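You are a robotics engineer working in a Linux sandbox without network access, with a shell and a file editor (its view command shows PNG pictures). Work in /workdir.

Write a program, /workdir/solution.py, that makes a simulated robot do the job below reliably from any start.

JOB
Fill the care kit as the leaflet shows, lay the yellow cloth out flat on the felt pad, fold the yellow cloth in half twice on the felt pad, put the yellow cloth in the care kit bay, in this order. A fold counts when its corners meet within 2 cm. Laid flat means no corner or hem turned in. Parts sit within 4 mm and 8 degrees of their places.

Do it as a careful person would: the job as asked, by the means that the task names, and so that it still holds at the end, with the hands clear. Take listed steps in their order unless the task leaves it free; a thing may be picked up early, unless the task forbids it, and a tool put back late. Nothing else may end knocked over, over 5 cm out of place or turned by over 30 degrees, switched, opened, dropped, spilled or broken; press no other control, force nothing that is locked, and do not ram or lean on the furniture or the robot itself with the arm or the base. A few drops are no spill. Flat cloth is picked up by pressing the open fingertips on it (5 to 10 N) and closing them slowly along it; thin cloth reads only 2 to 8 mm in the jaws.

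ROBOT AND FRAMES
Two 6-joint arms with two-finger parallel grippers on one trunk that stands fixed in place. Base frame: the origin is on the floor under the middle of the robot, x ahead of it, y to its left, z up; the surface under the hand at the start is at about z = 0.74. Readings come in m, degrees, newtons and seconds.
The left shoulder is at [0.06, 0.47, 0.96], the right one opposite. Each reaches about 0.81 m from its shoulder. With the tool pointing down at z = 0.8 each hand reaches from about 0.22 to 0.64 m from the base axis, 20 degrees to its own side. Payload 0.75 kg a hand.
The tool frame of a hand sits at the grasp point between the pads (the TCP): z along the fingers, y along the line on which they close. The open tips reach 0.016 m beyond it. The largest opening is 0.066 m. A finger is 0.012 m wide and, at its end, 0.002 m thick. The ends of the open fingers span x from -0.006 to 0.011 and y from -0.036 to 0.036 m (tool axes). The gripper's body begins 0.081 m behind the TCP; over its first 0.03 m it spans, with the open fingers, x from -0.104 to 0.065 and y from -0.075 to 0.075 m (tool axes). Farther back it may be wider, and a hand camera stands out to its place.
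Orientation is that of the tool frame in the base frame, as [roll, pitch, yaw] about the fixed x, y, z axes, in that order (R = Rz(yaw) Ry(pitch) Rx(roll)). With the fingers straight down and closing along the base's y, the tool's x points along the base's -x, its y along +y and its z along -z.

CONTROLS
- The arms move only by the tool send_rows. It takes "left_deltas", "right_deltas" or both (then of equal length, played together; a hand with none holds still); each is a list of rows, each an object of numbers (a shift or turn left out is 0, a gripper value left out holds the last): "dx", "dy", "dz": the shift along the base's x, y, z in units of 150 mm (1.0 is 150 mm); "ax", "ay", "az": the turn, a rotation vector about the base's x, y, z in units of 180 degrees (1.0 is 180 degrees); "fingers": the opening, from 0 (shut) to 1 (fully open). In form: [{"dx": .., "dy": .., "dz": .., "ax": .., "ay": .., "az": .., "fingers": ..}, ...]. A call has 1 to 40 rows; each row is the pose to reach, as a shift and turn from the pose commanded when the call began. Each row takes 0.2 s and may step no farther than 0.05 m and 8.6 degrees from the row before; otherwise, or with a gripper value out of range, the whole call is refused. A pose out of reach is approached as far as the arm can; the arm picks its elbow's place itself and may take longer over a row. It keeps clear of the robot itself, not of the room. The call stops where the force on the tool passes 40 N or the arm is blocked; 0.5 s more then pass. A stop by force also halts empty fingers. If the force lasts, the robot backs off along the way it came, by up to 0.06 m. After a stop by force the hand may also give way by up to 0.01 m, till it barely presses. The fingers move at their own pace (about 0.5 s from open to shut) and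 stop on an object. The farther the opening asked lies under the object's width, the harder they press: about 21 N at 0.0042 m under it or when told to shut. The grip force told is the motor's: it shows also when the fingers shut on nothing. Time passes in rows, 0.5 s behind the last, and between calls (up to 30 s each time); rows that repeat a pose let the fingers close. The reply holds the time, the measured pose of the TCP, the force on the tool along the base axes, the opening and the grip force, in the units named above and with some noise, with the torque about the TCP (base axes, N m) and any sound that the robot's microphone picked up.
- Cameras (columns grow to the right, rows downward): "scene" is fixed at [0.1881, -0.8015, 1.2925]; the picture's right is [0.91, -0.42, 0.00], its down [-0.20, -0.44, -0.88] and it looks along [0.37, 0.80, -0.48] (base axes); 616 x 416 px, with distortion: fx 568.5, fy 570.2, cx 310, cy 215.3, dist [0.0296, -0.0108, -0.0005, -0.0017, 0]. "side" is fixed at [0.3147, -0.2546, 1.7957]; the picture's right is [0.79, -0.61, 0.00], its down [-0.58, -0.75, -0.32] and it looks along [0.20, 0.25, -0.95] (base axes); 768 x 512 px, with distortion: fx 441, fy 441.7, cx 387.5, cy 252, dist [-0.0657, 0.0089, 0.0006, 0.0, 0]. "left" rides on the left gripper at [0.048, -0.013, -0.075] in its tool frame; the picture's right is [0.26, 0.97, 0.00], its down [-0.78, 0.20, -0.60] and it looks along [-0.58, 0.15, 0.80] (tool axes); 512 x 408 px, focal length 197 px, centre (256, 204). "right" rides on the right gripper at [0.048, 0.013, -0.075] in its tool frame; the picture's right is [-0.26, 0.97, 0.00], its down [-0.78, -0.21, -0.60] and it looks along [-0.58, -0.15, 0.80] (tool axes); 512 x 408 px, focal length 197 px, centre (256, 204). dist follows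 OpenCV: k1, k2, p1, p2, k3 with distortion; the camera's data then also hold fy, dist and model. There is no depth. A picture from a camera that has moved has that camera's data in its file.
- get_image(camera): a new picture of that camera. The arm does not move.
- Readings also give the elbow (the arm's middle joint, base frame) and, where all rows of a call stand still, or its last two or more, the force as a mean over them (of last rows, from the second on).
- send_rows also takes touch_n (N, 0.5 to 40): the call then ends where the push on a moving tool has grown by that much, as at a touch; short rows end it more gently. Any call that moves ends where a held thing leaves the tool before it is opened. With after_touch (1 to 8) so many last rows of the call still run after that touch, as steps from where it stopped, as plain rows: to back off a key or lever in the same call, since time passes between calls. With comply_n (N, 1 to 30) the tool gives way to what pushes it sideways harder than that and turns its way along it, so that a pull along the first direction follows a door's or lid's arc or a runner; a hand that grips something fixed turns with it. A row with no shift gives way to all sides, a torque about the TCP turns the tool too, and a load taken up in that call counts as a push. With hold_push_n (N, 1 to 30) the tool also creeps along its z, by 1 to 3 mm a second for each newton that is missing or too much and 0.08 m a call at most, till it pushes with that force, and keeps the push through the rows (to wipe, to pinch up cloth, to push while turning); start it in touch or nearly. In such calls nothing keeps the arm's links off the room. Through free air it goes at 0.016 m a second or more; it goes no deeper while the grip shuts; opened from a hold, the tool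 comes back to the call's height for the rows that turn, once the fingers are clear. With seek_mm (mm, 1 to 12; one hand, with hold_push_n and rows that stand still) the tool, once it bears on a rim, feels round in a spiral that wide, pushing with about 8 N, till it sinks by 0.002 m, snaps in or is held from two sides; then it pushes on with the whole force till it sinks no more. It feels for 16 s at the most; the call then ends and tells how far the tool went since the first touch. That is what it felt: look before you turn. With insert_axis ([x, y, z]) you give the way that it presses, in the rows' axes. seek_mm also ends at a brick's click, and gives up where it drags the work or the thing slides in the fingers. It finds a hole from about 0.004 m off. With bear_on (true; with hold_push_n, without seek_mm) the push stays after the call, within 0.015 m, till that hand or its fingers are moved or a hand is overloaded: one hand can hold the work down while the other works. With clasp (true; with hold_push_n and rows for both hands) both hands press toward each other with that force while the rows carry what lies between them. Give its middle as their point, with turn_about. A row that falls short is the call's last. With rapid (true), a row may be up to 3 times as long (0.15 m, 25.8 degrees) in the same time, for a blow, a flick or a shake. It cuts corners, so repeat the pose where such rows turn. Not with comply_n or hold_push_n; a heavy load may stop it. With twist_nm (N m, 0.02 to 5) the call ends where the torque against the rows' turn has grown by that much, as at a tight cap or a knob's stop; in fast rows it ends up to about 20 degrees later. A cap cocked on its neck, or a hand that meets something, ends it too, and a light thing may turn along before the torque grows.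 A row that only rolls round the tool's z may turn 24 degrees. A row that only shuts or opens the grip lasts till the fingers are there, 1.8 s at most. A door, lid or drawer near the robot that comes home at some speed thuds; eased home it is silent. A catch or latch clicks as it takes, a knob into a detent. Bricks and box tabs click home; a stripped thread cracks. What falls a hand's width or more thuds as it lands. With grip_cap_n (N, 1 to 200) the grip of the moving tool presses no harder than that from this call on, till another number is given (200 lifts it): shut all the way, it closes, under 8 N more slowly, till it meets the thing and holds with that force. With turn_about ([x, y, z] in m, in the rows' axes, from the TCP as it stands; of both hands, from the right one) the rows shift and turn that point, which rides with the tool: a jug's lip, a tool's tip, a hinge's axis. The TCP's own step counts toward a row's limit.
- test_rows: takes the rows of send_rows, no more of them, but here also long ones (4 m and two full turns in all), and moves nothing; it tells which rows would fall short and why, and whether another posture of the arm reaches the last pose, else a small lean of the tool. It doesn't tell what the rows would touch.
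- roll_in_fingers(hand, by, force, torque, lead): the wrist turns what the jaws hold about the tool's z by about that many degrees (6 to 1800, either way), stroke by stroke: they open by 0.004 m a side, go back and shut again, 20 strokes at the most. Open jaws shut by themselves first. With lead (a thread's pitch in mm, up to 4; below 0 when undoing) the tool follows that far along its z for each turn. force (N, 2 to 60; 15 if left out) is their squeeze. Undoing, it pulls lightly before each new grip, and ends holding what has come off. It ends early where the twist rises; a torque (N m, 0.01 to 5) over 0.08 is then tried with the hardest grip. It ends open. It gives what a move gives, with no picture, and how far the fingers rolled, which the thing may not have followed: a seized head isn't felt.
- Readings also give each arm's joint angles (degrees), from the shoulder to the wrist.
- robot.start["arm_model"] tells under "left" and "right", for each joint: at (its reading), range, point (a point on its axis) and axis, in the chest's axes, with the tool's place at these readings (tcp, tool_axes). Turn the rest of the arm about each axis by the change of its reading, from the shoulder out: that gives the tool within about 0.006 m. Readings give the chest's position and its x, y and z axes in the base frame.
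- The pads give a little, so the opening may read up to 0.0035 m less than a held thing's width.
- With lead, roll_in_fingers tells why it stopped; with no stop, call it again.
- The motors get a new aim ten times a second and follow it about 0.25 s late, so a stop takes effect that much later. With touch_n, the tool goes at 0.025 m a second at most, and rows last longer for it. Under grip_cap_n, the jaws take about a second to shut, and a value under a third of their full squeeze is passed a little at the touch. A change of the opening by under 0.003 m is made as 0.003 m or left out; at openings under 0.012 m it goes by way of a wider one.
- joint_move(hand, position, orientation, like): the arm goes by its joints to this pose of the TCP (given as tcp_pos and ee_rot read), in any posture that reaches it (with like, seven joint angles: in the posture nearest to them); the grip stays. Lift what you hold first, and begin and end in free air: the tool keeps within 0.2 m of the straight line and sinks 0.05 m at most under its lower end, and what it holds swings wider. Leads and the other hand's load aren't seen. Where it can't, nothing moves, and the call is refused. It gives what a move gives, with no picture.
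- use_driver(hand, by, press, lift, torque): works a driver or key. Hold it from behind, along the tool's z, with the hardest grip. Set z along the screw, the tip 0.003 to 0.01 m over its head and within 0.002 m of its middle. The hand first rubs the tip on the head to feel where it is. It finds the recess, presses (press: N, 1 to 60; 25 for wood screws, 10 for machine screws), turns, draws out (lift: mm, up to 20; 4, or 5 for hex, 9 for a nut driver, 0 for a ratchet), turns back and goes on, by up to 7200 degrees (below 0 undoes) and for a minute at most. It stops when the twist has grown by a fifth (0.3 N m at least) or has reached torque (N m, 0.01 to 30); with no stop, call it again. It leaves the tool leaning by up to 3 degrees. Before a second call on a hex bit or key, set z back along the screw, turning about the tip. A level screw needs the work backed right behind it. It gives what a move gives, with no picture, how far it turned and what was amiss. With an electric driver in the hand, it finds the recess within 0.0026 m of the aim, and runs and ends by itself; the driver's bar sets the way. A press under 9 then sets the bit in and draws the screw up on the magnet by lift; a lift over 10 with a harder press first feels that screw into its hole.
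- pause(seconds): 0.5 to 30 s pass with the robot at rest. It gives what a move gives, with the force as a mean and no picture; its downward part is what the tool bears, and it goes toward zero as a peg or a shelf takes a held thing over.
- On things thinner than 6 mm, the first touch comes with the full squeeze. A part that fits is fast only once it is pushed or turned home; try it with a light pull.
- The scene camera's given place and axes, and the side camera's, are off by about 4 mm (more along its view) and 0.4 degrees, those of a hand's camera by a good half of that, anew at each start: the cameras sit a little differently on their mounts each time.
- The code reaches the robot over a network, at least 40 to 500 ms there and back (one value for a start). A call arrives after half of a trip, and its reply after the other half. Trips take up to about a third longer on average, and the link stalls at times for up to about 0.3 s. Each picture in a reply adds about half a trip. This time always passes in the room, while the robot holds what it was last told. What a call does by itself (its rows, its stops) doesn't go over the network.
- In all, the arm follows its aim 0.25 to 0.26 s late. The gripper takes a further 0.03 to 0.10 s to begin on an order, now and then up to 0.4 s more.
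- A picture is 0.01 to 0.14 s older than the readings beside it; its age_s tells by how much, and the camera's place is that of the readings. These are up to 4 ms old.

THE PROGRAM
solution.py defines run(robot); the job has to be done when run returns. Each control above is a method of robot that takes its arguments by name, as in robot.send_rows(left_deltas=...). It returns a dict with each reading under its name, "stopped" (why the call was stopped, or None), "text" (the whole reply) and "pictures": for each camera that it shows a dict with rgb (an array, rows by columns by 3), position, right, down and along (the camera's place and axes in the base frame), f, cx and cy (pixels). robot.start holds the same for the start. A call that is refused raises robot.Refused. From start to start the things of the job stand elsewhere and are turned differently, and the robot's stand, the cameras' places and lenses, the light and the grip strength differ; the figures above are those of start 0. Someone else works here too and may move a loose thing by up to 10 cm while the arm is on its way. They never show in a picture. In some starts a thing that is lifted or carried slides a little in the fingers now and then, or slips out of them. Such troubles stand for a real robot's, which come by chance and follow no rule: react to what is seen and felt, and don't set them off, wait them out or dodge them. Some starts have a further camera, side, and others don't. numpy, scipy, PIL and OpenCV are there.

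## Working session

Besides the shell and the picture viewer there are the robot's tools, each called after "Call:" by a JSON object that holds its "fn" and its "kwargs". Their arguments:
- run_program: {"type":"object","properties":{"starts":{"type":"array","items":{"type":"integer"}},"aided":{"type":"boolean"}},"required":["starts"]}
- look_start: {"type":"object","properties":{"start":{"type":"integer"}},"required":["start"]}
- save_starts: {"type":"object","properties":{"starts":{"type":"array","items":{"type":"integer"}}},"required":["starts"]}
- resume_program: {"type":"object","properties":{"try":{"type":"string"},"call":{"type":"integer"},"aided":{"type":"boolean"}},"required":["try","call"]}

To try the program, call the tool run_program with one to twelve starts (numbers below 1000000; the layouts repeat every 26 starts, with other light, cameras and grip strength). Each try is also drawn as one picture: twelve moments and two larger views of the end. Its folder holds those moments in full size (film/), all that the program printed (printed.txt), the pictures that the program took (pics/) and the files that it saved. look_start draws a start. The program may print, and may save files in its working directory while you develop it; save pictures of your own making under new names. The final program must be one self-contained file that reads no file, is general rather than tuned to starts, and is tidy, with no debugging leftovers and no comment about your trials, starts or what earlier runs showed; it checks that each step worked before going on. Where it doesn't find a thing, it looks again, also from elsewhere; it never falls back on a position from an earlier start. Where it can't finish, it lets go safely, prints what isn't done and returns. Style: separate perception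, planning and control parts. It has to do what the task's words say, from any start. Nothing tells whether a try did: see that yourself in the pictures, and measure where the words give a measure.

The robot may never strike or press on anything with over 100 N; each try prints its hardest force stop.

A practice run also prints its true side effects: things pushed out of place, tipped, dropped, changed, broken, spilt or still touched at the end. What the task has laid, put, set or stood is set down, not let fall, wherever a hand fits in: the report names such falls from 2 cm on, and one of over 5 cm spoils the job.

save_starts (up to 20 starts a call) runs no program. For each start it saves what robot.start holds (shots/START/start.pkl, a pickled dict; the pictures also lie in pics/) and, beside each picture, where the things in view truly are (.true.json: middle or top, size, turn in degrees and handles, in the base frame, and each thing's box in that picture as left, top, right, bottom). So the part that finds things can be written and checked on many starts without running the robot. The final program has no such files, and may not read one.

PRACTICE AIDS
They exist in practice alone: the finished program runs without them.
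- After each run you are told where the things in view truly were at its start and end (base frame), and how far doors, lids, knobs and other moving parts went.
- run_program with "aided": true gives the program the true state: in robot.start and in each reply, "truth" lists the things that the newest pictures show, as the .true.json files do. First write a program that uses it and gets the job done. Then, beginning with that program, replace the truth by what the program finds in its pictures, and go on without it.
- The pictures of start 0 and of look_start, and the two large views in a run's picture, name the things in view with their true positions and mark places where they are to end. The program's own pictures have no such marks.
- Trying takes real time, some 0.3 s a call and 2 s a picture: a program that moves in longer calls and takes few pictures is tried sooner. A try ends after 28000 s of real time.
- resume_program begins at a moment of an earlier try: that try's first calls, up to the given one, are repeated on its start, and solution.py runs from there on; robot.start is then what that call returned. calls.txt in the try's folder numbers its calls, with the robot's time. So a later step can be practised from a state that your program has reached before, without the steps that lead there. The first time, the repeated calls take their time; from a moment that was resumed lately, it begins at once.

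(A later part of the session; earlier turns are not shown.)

Call:
{"fn": "resume_program", "kwargs": {"try": "058_start0", "call": 244, "aided": true}}

```text
start 0: the program ran to its end; ended at 408 s after 21 calls; force stops 0; side effects: none; picture: runs/059_start0/film.png
truly, at the start (base frame, m): care kit tray middle [0.501, -0.112, 0.753], turned -95.0 degrees; small oil bottle middle [0.746, -0.207, 0.783], turned -114.0 degrees; beeswax tin middle [0.707, -0.355, 0.752], turned -89.0 degrees; round wax dauber middle [0.672, -0.287, 0.776], turned -94.0 degrees; cork rubbing block middle [0.628, -0.389, 0.756], turned -110.0 degrees; cream filler stick middle [0.456, -0.35, 0.774], turned -77.0 degrees; orange filler stick middle [0.485, -0.291, 0.774], turned -77.0 degrees; red filler stick middle [0.496, -0.34, 0.774], turned -77.0 degrees; black filler stick middle [0.444, -0.301, 0.774], turned -77.0 degrees; yellow cloth middle [0.54, 0.24, 0.763], its own corners [[0.505, 0.229, 0.744], [0.56, 0.159, 0.744], [0.48, 0.21, 0.769], [0.612, 0.332, 0.748]], 20% lying open; felt pad top [0.555, 0.215, 0.743], turned -90.0 degrees; care kit bay top [0.448, -0.107, 0.746], turned -95.0 degrees; wax stick block middle [0.47, -0.32, 0.749], turned -77.0 degrees
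truly, at the end (base frame, m): care kit tray middle [0.501, -0.112, 0.753], turned -95.0 degrees; small oil bottle middle [0.746, -0.207, 0.783], turned -114.0 degrees; beeswax tin middle [0.707, -0.355, 0.752], turned -89.0 degrees; round wax dauber middle [0.672, -0.287, 0.776], turned -94.0 degrees; cork rubbing block middle [0.628, -0.389, 0.756], turned -110.0 degrees; cream filler stick middle [0.456, -0.35, 0.774], turned -77.0 degrees; orange filler stick middle [0.485, -0.291, 0.774], turned -77.0 degrees; red filler stick middle [0.496, -0.34, 0.774], turned -77.0 degrees; black filler stick middle [0.444, -0.301, 0.774], turned -77.0 degrees; yellow cloth middle [0.488, 0.165, 0.757], its own corners [[0.536, 0.144, 0.746], [0.494, 0.155, 0.744], [0.511, 0.131, 0.744], [0.515, 0.124, 0.747]], 23% lying open; felt pad top [0.555, 0.215, 0.743], turned -90.0 degrees; care kit bay top [0.448, -0.107, 0.746], turned -95.0 degrees; wax stick block middle [0.47, -0.32, 0.749], turned -77.0 degrees; leaflet middle [0.859, 0.066, 0.873], turned -88.0 degrees
 [[431, 63, 748], [431, 329, 747], [427, 336, 744], [429, 63, 744]] top 0.76 open 0.5
grab left [ 1.6 -2.2  2.4] z0 2.2 turn 132 lean 0.0 back 0 gap 0.0036
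pinched [[445, 52, 744], [431, 328, 747], [430, 336, 744], [434, 60, 744]] top 0.765 open 0.47
hang [[497, 49, 995], [504, 143, 791], [510, 133, 744], [523, 55, 865]] top 1.048 open 0.11
over [[512, 155, 755], [494, 155, 744], [511, 131, 744], [513, 124, 748]] top 0.803 open 0.22
fold2 [[536, 144, 746], [494, 155, 744], [511, 131, 744], [515, 124, 747]] top 0.783 open 0.23
checkpoint  call 265
real 95 sim 408.0 calls 265 pics 6
```

```bash
cd /workdir/dev; python sl.py last left,scene 5 330 2>&1 | tail -1
```

```text
/workdir/runs/059_start0/log.pkl 5
```

View /workdir/view/a.png

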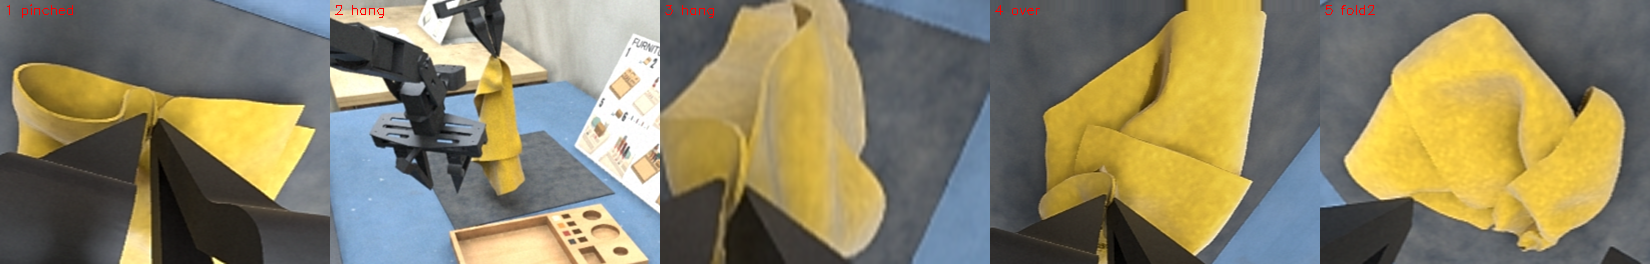

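```bash
cd /workdir; ls; ls dev dev/src; wc -l dev/src/*.py dev/*.py; ls runs | tail -5
```

```text
dev
pics
runs
shots
solution.py
start0
view
dev:
__pycache__
build.py
ck.py
common.py
cx.py
dbg.py
lib.py
m_c0.py
m_c1.py
m_fill.py
m_settle.py
m_survey.py
off.py
rec.py
sh.py
sl.py
src
surv.pkl
t1.py
t10.py
t10b.py
t11.py
t12.py
t13.py
t14.py
t15.py
t16.py
t17.py
t18.py
t19.py
t2.py
t20.py
t21.py
t22.py
t23.py
t3.py
t4.py
t5.py
t6.py
t7.py
t8.py
t9.py
v5.pkl
vc.py
vf.py
xlib.py
y.py
zm.py

dev/src:
__pycache__
a_geometry.py
b_models.py
c_perception.py
d_planning.py
e_control.py
f_job.py
   191 dev/src/a_geometry.py
   286 dev/src/b_models.py
   574 dev/src/c_perception.py
   190 dev/src/d_planning.py
   136 dev/src/e_control.py
   148 dev/src/f_job.py
     6 dev/build.py
    18 dev/ck.py
    18 dev/common.py
   197 dev/cx.py
    20 dev/dbg.py
  1525 dev/lib.py
    11 dev/m_c0.py
    10 dev/m_c1.py
    13 dev/m_fill.py
    18 dev/m_settle.py
    24 dev/m_survey.py
    12 dev/off.py
    20 dev/rec.py
    13 dev/sh.py
    22 dev/sl.py
    23 dev/t1.py
    26 dev/t10.py
    26 dev/t10b.py
    44 dev/t11.py
    18 dev/t12.py
    31 dev/t13.py
    33 dev/t14.py
    22 dev/t15.py
    25 dev/t16.py
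    16 dev/t17.py
    12 dev/t18.py
    51 dev/t19.py
   105 dev/t2.py
     8 dev/t20.py
    10 dev/t21.py
    13 dev/t22.py
    10 dev/t23.py
    34 dev/t3.py
    38 dev/t4.py
    18 dev/t5.py
    19 dev/t6.py
    12 dev/t7.py
    22 dev/t8.py
    22 dev/t9.py
    19 dev/vc.py
     9 dev/vf.py
    50 dev/xlib.py
    44 dev/y.py
     7 dev/zm.py
  4219 total
055_start0
056_start0
057_start0
058_start0
059_start0
```

```bash
cd /workdir; cat dev/src/a_geometry.py dev/src/b_models.py
```

```text
import itertools
from dataclasses import dataclass, field

import cv2
import numpy as np
from scipy import ndimage
from scipy.optimize import linear_sum_assignment
from scipy.spatial.transform import Rotation

# ======================================================================================
# Geometry and kinematics
# ======================================================================================

UP = np.array([0.0, 0.0, 1.0])
DEG = np.pi / 180


def unit(v):
    v = np.asarray(v, float)
    return v / (np.linalg.norm(v, axis=-1, keepdims=True) + 1e-12)


def wrap(angle, period=2 * np.pi):
    return (angle + period / 2) % period - period / 2


def _plane_turn(angle, i, j):
    angle = np.asarray(angle, float)
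    R = np.zeros(angle.shape + (3, 3))
    R[..., 3 - i - j, 3 - i - j] = 1
    R[..., i, i] = R[..., j, j] = np.cos(angle)
    R[..., j, i] = np.sin(angle)
    R[..., i, j] = -np.sin(angle)
    return R


def rot_y(angle):
    return _plane_turn(angle, 2, 0)


def rot_z(angle):
    return _plane_turn(angle, 0, 1)


def rot_exp(vector):
    return Rotation.from_rotvec(vector).as_matrix()


def rot_log(R):
    return Rotation.from_matrix(R).as_rotvec()


def heading_vector(angle):
    return np.array([np.cos(angle), np.sin(angle), 0.0])


def tool_rotation(heading, lean):
    """Fingers down, closing level and across `heading`, their tips swung toward it by `lean`."""
    return rot_z(heading) @ rot_y(np.pi - np.asarray(lean, float))


@dataclass
class Pose:
    R: np.ndarray
    p: np.ndarray

    def __matmul__(self, other):
        return Pose(self.R @ other.R, self.R @ other.p + self.p)

    def inverse(self):
        return Pose(self.R.T, -self.R.T @ self.p)

    def apply(self, points):
        return np.asarray(points) @ self.R.T + self.p

    def local(self, points):
        return (np.asarray(points) - self.p) @ self.R

    def shifted(self, shift):
        return Pose(self.R, self.p + shift)

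    def raised(self, height):
        return self.shifted(UP * height)

    def nudged(self, step):
        """Turned about its own origin by step[:3] and shifted by step[3:], in the parent's axes."""
        return Pose(rot_exp(step[:3]) @ self.R, self.p + step[3:])

    def step_to(self, other):
        return np.r_[rot_log(other.R @ self.R.T), other.p - self.p]

    @property
    def yaw(self):
        return np.arctan2(self.R[1, 0], self.R[0, 0])


def upright(x, y, z, yaw=0.0):
    return Pose(rot_z(yaw), np.array([x, y, z], float))


def freedom(pose, turns=(), shifts=(), pivot=None):
    """Nudges of a pose, one a column: turns about axes through a pivot, and shifts."""
    arm = np.zeros(3) if pivot is None else pose.p - pivot
    columns = [np.r_[turn, np.cross(turn, arm)] for turn in turns]
    return np.array(columns + [np.r_[0, 0, 0, shift] for shift in shifts]).T


def sliding(pose, shift, turn):
    """The freedom of a thing that rests on a level surface."""
    return freedom(pose, [UP * turn], np.eye(3)[:2] * shift)


class Kinematics:
    """One arm: waist, shoulder, elbow and a spherical wrist. Joint values are its readings in radians."""

    JOINTS = [0, 1, 3, 4, 5, 6]
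    REACH = 0.600
    EASY = np.array([0, 0, 0, 0, 1.0, 0])      # picks the posture with the wrist bent downward

    def __init__(self, model, chest):
        points = np.array(model["point"]) + chest
        self.side = float(np.sign(model["axis"][0][2]))
        self.shoulder = points[1]
        upper = points[3] - points[1]
        self.upper = np.linalg.norm(upper)
        self.fore = np.linalg.norm(points[5] - points[3])
        self.hand = np.linalg.norm(np.array(model["tcp"]) + chest - points[5])
        outward = upper @ heading_vector(self.side * model["at"][0] * DEG)
        self.crook = np.arctan2(outward, upper[2]) - model["at"][1] * DEG
        self.limits = np.array(model["range"])[self.JOINTS] * DEG

    def chain(self, q):
        """Joint axes, points on them, tool rotation and TCP, for one posture or an array of them."""
        q = np.asarray(q, float)
        waist = rot_z(self.side * q[..., 0])
        upper = waist @ rot_y(q[..., 1] + self.crook)
        fore = waist @ rot_y(q[..., 1] + q[..., 2])
        rolled = fore @ rot_z(self.side * q[..., 3])
        tool = rolled @ rot_y(q[..., 4]) @ rot_z(self.side * q[..., 5])
        elbow = self.shoulder + self.upper * upper[..., 2]
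        wrist = elbow + self.fore * fore[..., 2]
        shoulder = np.broadcast_to(self.shoulder, elbow.shape)
        axes = [self.side * waist[..., 2], waist[..., 1], waist[..., 1],
                self.side * fore[..., 2], rolled[..., 1], self.side * tool[..., 2]]
        points = [shoulder, shoulder, elbow, wrist, wrist, wrist]
        return np.stack(axes, -2), np.stack(points, -2), tool, wrist + self.hand * tool[..., 2]

    def forward(self, q):
        return Pose(*self.chain(q)[2:])

    def jacobian(self, q):
        axes, points, _, tcp = self.chain(q)
        return np.vstack([axes.T, np.cross(axes, tcp - points).T])

    def postures(self, R, p):
        """Both elbow-up postures for tool poses, shape (..., 2, 6), and the wrist's distance from the shoulder."""
        w = p - self.hand * R[..., 2] - self.shoulder
        azimuth = np.arctan2(w[..., 1], w[..., 0])
        span = np.linalg.norm(w, axis=-1)
        cosine = (span ** 2 - self.upper ** 2 - self.fore ** 2) / (2 * self.upper * self.fore)
        bend = np.arccos(np.clip(cosine, -1, 1))
        upper = np.arctan2(np.hypot(w[..., 0], w[..., 1]), w[..., 2]) - np.arctan2(
            self.fore * np.sin(bend), self.upper + self.fore * np.cos(bend))
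        M = np.swapaxes(rot_z(azimuth) @ rot_y(upper + bend), -1, -2) @ R
        pitch = np.arccos(np.clip(M[..., 2, 2], -1, 1))
        roll = np.arctan2(M[..., 1, 2], M[..., 0, 2])
        spin = np.arctan2(M[..., 2, 1], -M[..., 2, 0])
        arm = [self.side * azimuth, upper - self.crook, bend + self.crook]
        plain = np.stack(arm + [self.side * roll, pitch, self.side * spin], -1)
        flipped = np.stack(arm + [wrap(self.side * roll + np.pi), -pitch, wrap(self.side * spin + np.pi)], -1)
        return np.stack([plain, flipped], -2), span

    def within_limits(self, q, margin=3 * DEG):
        return np.all((q > self.limits[:, 0] + margin) & (q < self.limits[:, 1] - margin), axis=-1)

    def inverse(self, pose, near, reach=REACH, margin=3 * DEG):
        """The posture for a pose that lies nearest to `near`, or None where there is none."""
        options, span = self.postures(pose.R, pose.p)
        options = [q for q in options if self.within_limits(q, margin)]
        if span > reach or not options:
            return None
        return min(options, key=lambda q: np.abs(q - near).sum())

    def gravity_torque(self, q):
        axes, points, _, tcp = self.chain(q)
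        links = [(0.8, (points[1] + points[2]) / 2, 2), (0.75, (points[2] + points[3]) / 2, 3),
                 (0.6, (points[3] + tcp) / 2, 6)]
        torque = np.zeros(6)
        for mass, centre, carriers in links:
            torque[:carriers] -= 9.81 * mass * (axes * np.cross(centre - points, UP)).sum(1)[:carriers]
        return torque


# ======================================================================================
# Models: the shapes and colours of the things of the job, and of the gripper
# ======================================================================================

TABLE = 0.74
WORK_AREA = np.array([[0.24, -0.66], [0.90, 0.66]])
TABLE_COLOUR = np.array([120.0, 150.0, 176.0])

# Mean and spread of log(red / green), log(blue / green) and log(brightness), with the table at TABLE_COLOUR.
MATERIALS = {
    "table": ([-0.20, 0.15, 5.02], [0.030, 0.022, 0.20]),
    "felt": ([-0.02, -0.01, 4.70], [0.028, 0.028, 0.15]),
    "wood": ([0.20, -0.31, 5.12], [0.080, 0.075, 0.33]),
    "cork": ([0.16, -0.29, 5.10], [0.060, 0.090, 0.33]),
    "paper": ([0.00, -0.03, 5.42], [0.030, 0.040, 0.17]),
    "label": ([0.00, -0.03, 5.00], [0.035, 0.035, 0.42]),
    "cloth": ([0.19, -0.91, 5.02], [0.055, 0.200, 0.25]),
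    "amber": ([0.42, -0.40, 4.35], [0.170, 0.300, 0.35]),
    "black": ([-0.02, -0.02, 3.95], [0.050, 0.050, 0.40]),
    "lid": ([-0.38, -0.16, 4.62], [0.110, 0.060, 0.28]),
    "steel": ([-0.11, 0.06, 4.62], [0.080, 0.070, 0.25]),
    "handle": ([0.40, -0.28, 4.28], [0.110, 0.160, 0.25]),
    "brass": ([0.19, -0.62, 4.55], [0.080, 0.180, 0.20]),
    "bristle": ([0.04, -0.17, 5.28], [0.050, 0.090, 0.25]),
    "green": ([-0.22, -0.20, 4.85], [0.045, 0.035, 0.30]),
    "cream": ([0.04, -0.24, 5.12], [0.045, 0.100, 0.35]),
    "orange": ([0.47, -0.60, 4.70], [0.100, 0.150, 0.35]),
    "red": ([0.68, -0.17, 4.35], [0.170, 0.090, 0.35]),
}


@dataclass
class Outline:
    """Points on edges. `contrast` weighs the colours so that they rise toward an edge's left, seen
    from above; where it is zero, any change of colour counts."""

    points: np.ndarray
    along: np.ndarray
    contrast: np.ndarray

    def where(self, keep):
        return Outline(self.points[keep], self.along[keep], self.contrast[keep])

    @staticmethod
    def of_lines(corners, spacing, contrast=(0, 0, 0)):
        points, along = [], []
        for a, b in zip(corners[:-1], corners[1:]):
            count = max(1, round(np.linalg.norm(b - a) / spacing))
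            points += [a + (b - a) * (i + 1) / (count + 1) for i in range(count)]
            along += [unit(b - a)] * count
        return Outline(np.array(points), np.array(along), np.tile(np.array(contrast, float), (len(points), 1)))

    @staticmethod
    def join(outlines):
        return Outline(*[np.vstack([getattr(o, name) for o in outlines]) for name in ("points", "along", "contrast")])


@dataclass
class Solid:
    """An upright prism. `half` is (radius,) or the half sides of a rectangle. Its lower and upper rims
    show as edges, set in by their bevels, unless those are None."""

    material: str
    bottom: float
    top: float
    half: tuple
    centre: tuple = (0.0, 0.0)
    bevels: tuple = (0.0003, 0.0003)

    @property
    def round(self):
        return len(self.half) == 1

    def rim(self, height, inset=0.0):
        """The corners round the prism, anticlockwise, the first one repeated."""
        if self.round:
            angles = np.linspace(0, 2 * np.pi, 41)
            corners = np.c_[np.cos(angles), np.sin(angles)]
        else:
            corners = np.array([[1, 1], [-1, 1], [-1, -1], [1, -1], [1, 1]])
        return np.c_[corners * np.subtract(self.half, inset) + self.centre, np.full(len(corners), height)]

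    def distance(self, points):
        flat = np.abs(points[..., :2] - self.centre)
        if self.round:
            side = np.hypot(flat[..., 0], flat[..., 1]) - self.half[0]
        else:
            side = np.maximum(flat[..., 0] - self.half[0], flat[..., 1] - self.half[1])
        end = np.maximum(self.bottom - points[..., 2], points[..., 2] - self.top)
        return np.where((side > 0) & (end > 0), np.hypot(side, end), np.maximum(side, end))

    def skin(self, spacing):
        """Patches of the surface: their middles, and their outward normals times their areas."""
        points, faces = [], []
        rim = self.rim(0)[::2] if self.round else self.rim(0)
        layers = max(1, round((self.top - self.bottom) / spacing))
        for a, b in zip(rim[:-1], rim[1:]):
            count = max(1, round(np.linalg.norm(b - a) / spacing))
            for i, j in itertools.product(range(count), range(layers)):
                height = self.bottom + (self.top - self.bottom) * (j + 0.5) / layers
                points.append(a + (b - a) * (i + 0.5) / count + UP * height)
                faces.append(np.cross(b - a, UP) / count * (self.top - self.bottom) / layers)
        sides = 2 * np.resize(self.half, 2)
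        counts = np.maximum(2, np.round(sides / spacing)).astype(int)
        for cell in itertools.product(*map(range, counts)):
            place = ((np.array(cell) + 0.5) / counts - 0.5) * sides
            if not self.round or np.hypot(*place) < self.half[0]:
                points += [np.r_[place + self.centre, self.top], np.r_[place + self.centre, self.bottom]]
                faces += [UP * np.prod(sides / counts), -UP * np.prod(sides / counts)]
        return np.array(points), np.array(faces)

    def outline(self, eye, spacing):
        """The edges and outlines that face an eye."""
        inset = 0.0 if self.round else self.bevels[0]
        low, high = self.rim(self.bottom + 0.001, inset), self.rim(self.top - 0.001, inset)
        facing = (np.cross(np.diff(low, axis=0), UP) * (eye - low[:-1])).sum(1) > 0
        sides = (facing != np.roll(facing, 1)) | (facing & (not self.round))
        lines = [np.array([low[i], high[i]]) for i in np.flatnonzero(sides) if any(self.bevels)]
        for height, bevel, whole in zip((self.bottom, self.top), self.bevels, (eye[2] < self.bottom, eye[2] > self.top)):
            if bevel is not None:
                rim = self.rim(height, bevel)
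                lines += [rim[i:i + 2] for i in np.flatnonzero(facing | whole)]
        return [Outline.of_lines(line, spacing) for line in lines]


class Shape:
    """Solids stacked in a frame whose origin is the middle of the foot."""

    def __init__(self, solids, spacing=0.003, markings=None):
        self.solids, self.markings = solids, markings
        self.height = max(solid.top for solid in solids)
        self.radius = max(np.linalg.norm(solid.half) for solid in solids)
        self.extent = np.hypot(self.radius, self.height / 2)
        self.round = all(solid.round for solid in solids)
        self.corners = np.vstack([solid.rim(z) for solid in solids for z in (solid.bottom, solid.top)])
        self.skin = []
        for solid in solids:
            points, faces = solid.skin(spacing)
            bare = self.distance(points + 0.0005 * unit(faces)) > 0
            self.skin.append((solid.material, points[bare], faces[bare]))

    def distance(self, points):
        return np.min([solid.distance(points) for solid in self.solids], axis=0)

    def rests(self):
        """Its ways to lie on the table other than upright, as poses with its middle over the origin."""
        turns = [rot_y(np.pi / 2)]
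        if self.round and self.height < self.radius:
            turns.append(rot_y(np.pi))
        elif not self.round and len(set(self.solids[0].half)) > 1:
            turns.append(rot_y(np.pi / 2) @ rot_z(np.pi / 2))
        return [Pose(R, UP * (TABLE - (self.corners @ R[2]).min()) - R[:, 2] * [1, 1, 0] * self.height / 2) for R in turns]

    def outline(self, eye):
        return self.markings or Outline.join([line for solid in self.solids for line in solid.outline(eye, 0.0012)])


@dataclass
class Thing:
    shape: Shape
    pose: Pose

    def distance(self, points):
        return self.shape.distance(self.pose.local(points))

    @property
    def middle(self):
        return self.pose.apply(UP * self.shape.height / 2)


@dataclass
class Part:
    """A part of the kit, held at one of the heights `grips` over its foot. Its pocket is a hollow in
    the tray's frame, in which it stands turned by `turn`."""

    name: str
    shape: Shape
    grips: tuple
    pocket: Solid
    turn: float = 0.0
    swatch: tuple = None

    @property
    def symmetry(self):
        """The least turn about its axis that leaves it as it was; zero for a round part."""
        half = self.shape.solids[0].half
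        return 0.0 if self.shape.round else np.pi / 2 if half[0] == half[1] else np.pi

    @property
    def seat(self):
        return upright(*self.pocket.centre, self.pocket.bottom, self.turn)

    def width(self, azimuth, height):
        """What the fingers close on when they come from this azimuth."""
        half = next(solid.half for solid in self.shape.solids if solid.top >= height)
        return 2 * (half[0] if self.shape.round else np.abs([np.sin(azimuth), np.cos(azimuth)]) @ half)


TRAY_HEIGHT = 0.026
BAY = Solid("wood", 0.006, TRAY_HEIGHT, (0.088, 0.088), (-0.054, 0.0))


def _pocket(u, v, depth, *half):
    return Solid("wood", TRAY_HEIGHT - depth, TRAY_HEIGHT, half, (u, v))


def _stick(colour, v, swatch):
    shape = Shape([Solid(colour, 0, 0.056, (0.007, 0.007))])
    return Part(f"{colour} filler stick", shape, (0.049,), _pocket(0.068, v, 0.014, 0.0078, 0.0078), swatch=swatch)


def _turned(*layers):
    """A round shape from layers of (material, top, radius, lower bevel, upper bevel), in millimetres."""
    solids, bottom = [], 0.0
    for material, top, radius, *bevels in layers:
        bevels = tuple(None if bevel is None else bevel / 1000 for bevel in bevels)
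        solids.append(Solid(material, bottom, top / 1000, (radius / 1000,), bevels=bevels))
        bottom = top / 1000
    return Shape(solids)


# In the order of the leaflet. A stick's hole is the one beside the swatch of its colour.
PARTS = [
    Part("small oil bottle",
         _turned(("amber", 16.5, 17.2, 0.4, None), ("label", 51.2, 17.3, 0.01, 0.01), ("amber", 59, 17.1, None, None),
                 ("amber", 69.5, 13, None, None), ("black", 86, 10.4, 0.2, 1.5)),
         (0.047, 0.079), _pocket(0.116, 0.062, 0.014, 0.0179)),
    Part("beeswax tin", _turned(("steel", 15.6, 25.2, 0.3, None), ("lid", 23.4, 25.2, 0.2, 0.9)),
         (0.023,), _pocket(0.116, 0.002, 0.009, 0.026)),
    Part("round wax dauber",
         _turned(("handle", 37.7, 12.1, 0.4, 0.01), ("brass", 48, 12.2, None, None), ("bristle", 73, 12.6, None, 0.9)),
         (0.040, 0.062), _pocket(0.116, -0.060, 0.014, 0.01285)),
    Part("cork rubbing block", Shape([Solid("cork", 0, 0.032, (0.025, 0.014))]),
         (0.028,), _pocket(0.064, -0.056, 0.014, 0.015, 0.026), turn=np.pi / 2),
    _stick("cream", 0.074, (0, 0.5, 0.5)),
    _stick("orange", 0.047, (0, -0.3, -0.7)),
    _stick("red", 0.020, (0, -0.8, -0.2)),
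    _stick("black", -0.007, (-0.7, -0.3, 0)),
]


def _tray():
    body, darker = Solid("wood", 0, TRAY_HEIGHT, (0.150, 0.096)), (-0.5, -0.4, -0.1)
    lines = [Outline.of_lines(body.rim(TRAY_HEIGHT), 0.004, (1, 0, -0.3)),
             Outline.of_lines(BAY.rim(TRAY_HEIGHT), 0.004, darker)]
    for part in PARTS:
        lines.append(Outline.of_lines(part.pocket.rim(TRAY_HEIGHT), 0.0015, darker))
        if part.swatch:
            swatch = Solid("wood", 0, 0, (0.006, 0.008), (0.0483, part.pocket.centre[1]))
            lines.append(Outline.of_lines(swatch.rim(TRAY_HEIGHT), 0.002, part.swatch))
    return Shape([body], 0.012, Outline.join(lines))


def _pad():
    body = Solid("felt", 0, 0.003, (0.175, 0.185))
    return Shape([body], 0.02, Outline.of_lines(body.rim(body.top), 0.005, (0.3, -0.3, -1)))


TRAY = _tray()
PAD = _pad()
STICK_BLOCK = Shape([Solid("green", 0, 0.018, (0.048, 0.040))], 0.006)
STICK_HOLES = np.array([[u, v, 0.006] for u in (-0.025, 0.025) for v in (-0.021, 0.021)])
LEAFLET = Shape([Solid("paper", 0, 0.297, (0.015, 0.21), (0.015, 0))], 0.02)
LEAFLET_REST = Pose(rot_y(27 * DEG), UP * TABLE)
SHAPES = {"tray": TRAY, "pad": PAD, "leaflet": LEAFLET, "stick block": STICK_BLOCK} | {part.name: part.shape for part in PARTS}
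STANDING = upright(0, 0, TABLE)

# One finger in the tool's frame, y counted from its inner face, as two convex pieces.
FINGER = [
    np.array([[7.3, 0.9, 17.3], [7.3, 3, 17.3], [-1.2, 0, 15.5], [-27.9, 7.8, -53.4], [18.1, 6.6, -37.4],
              [14, 14, -14], [19, 19, -30], [-28, 20, -53]]) / 1000,
    np.array([[18, 6.6, -37], [21, 19, -31], [22, 27, -35], [23, 36, -44], [24, 40, -56], [22, 7, -62],
              [-28, 7.8, -53], [-28, 60, -70], [-20, 8, -75]]) / 1000,
]
# The straight edges of the right hand's open fingers that its camera sees against the room.
FINGER_EDGES = np.array([[[-1.2, 32.9, 15.5], [-28.0, 40.5, -53.4]], [[-1.3, -32.9, 15.5], [-27.8, -40.9, -53.4]],
                         [[7.5, 36.1, 17.4], [14.5, 47.2, -13.8]], [[7.5, -36.1, 17.4], [14.4, -47.1, -13.9]]]) / 1000
# The rest of the gripper, as boxes from corner to corner: rail, camera, counterweight and motor.
GRIPPER = np.array([[[-30, -75, -105], [30, 75, -76]], [[30, -32, -105], [66, 32, -72]],
                    [[-118, -25, -140], [-30, 25, -90]], [[-34, -34, -200], [34, 34, -105]]]) / 1000
FOREARM_RADIUS = 0.04
PADS = np.array([0.002, 0.0, 0.006])       # the point between the fingers that is laid on a part's axis
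TIPS = np.array([0.003, 0.0, 0.0165])
OPENING = 0.066
```

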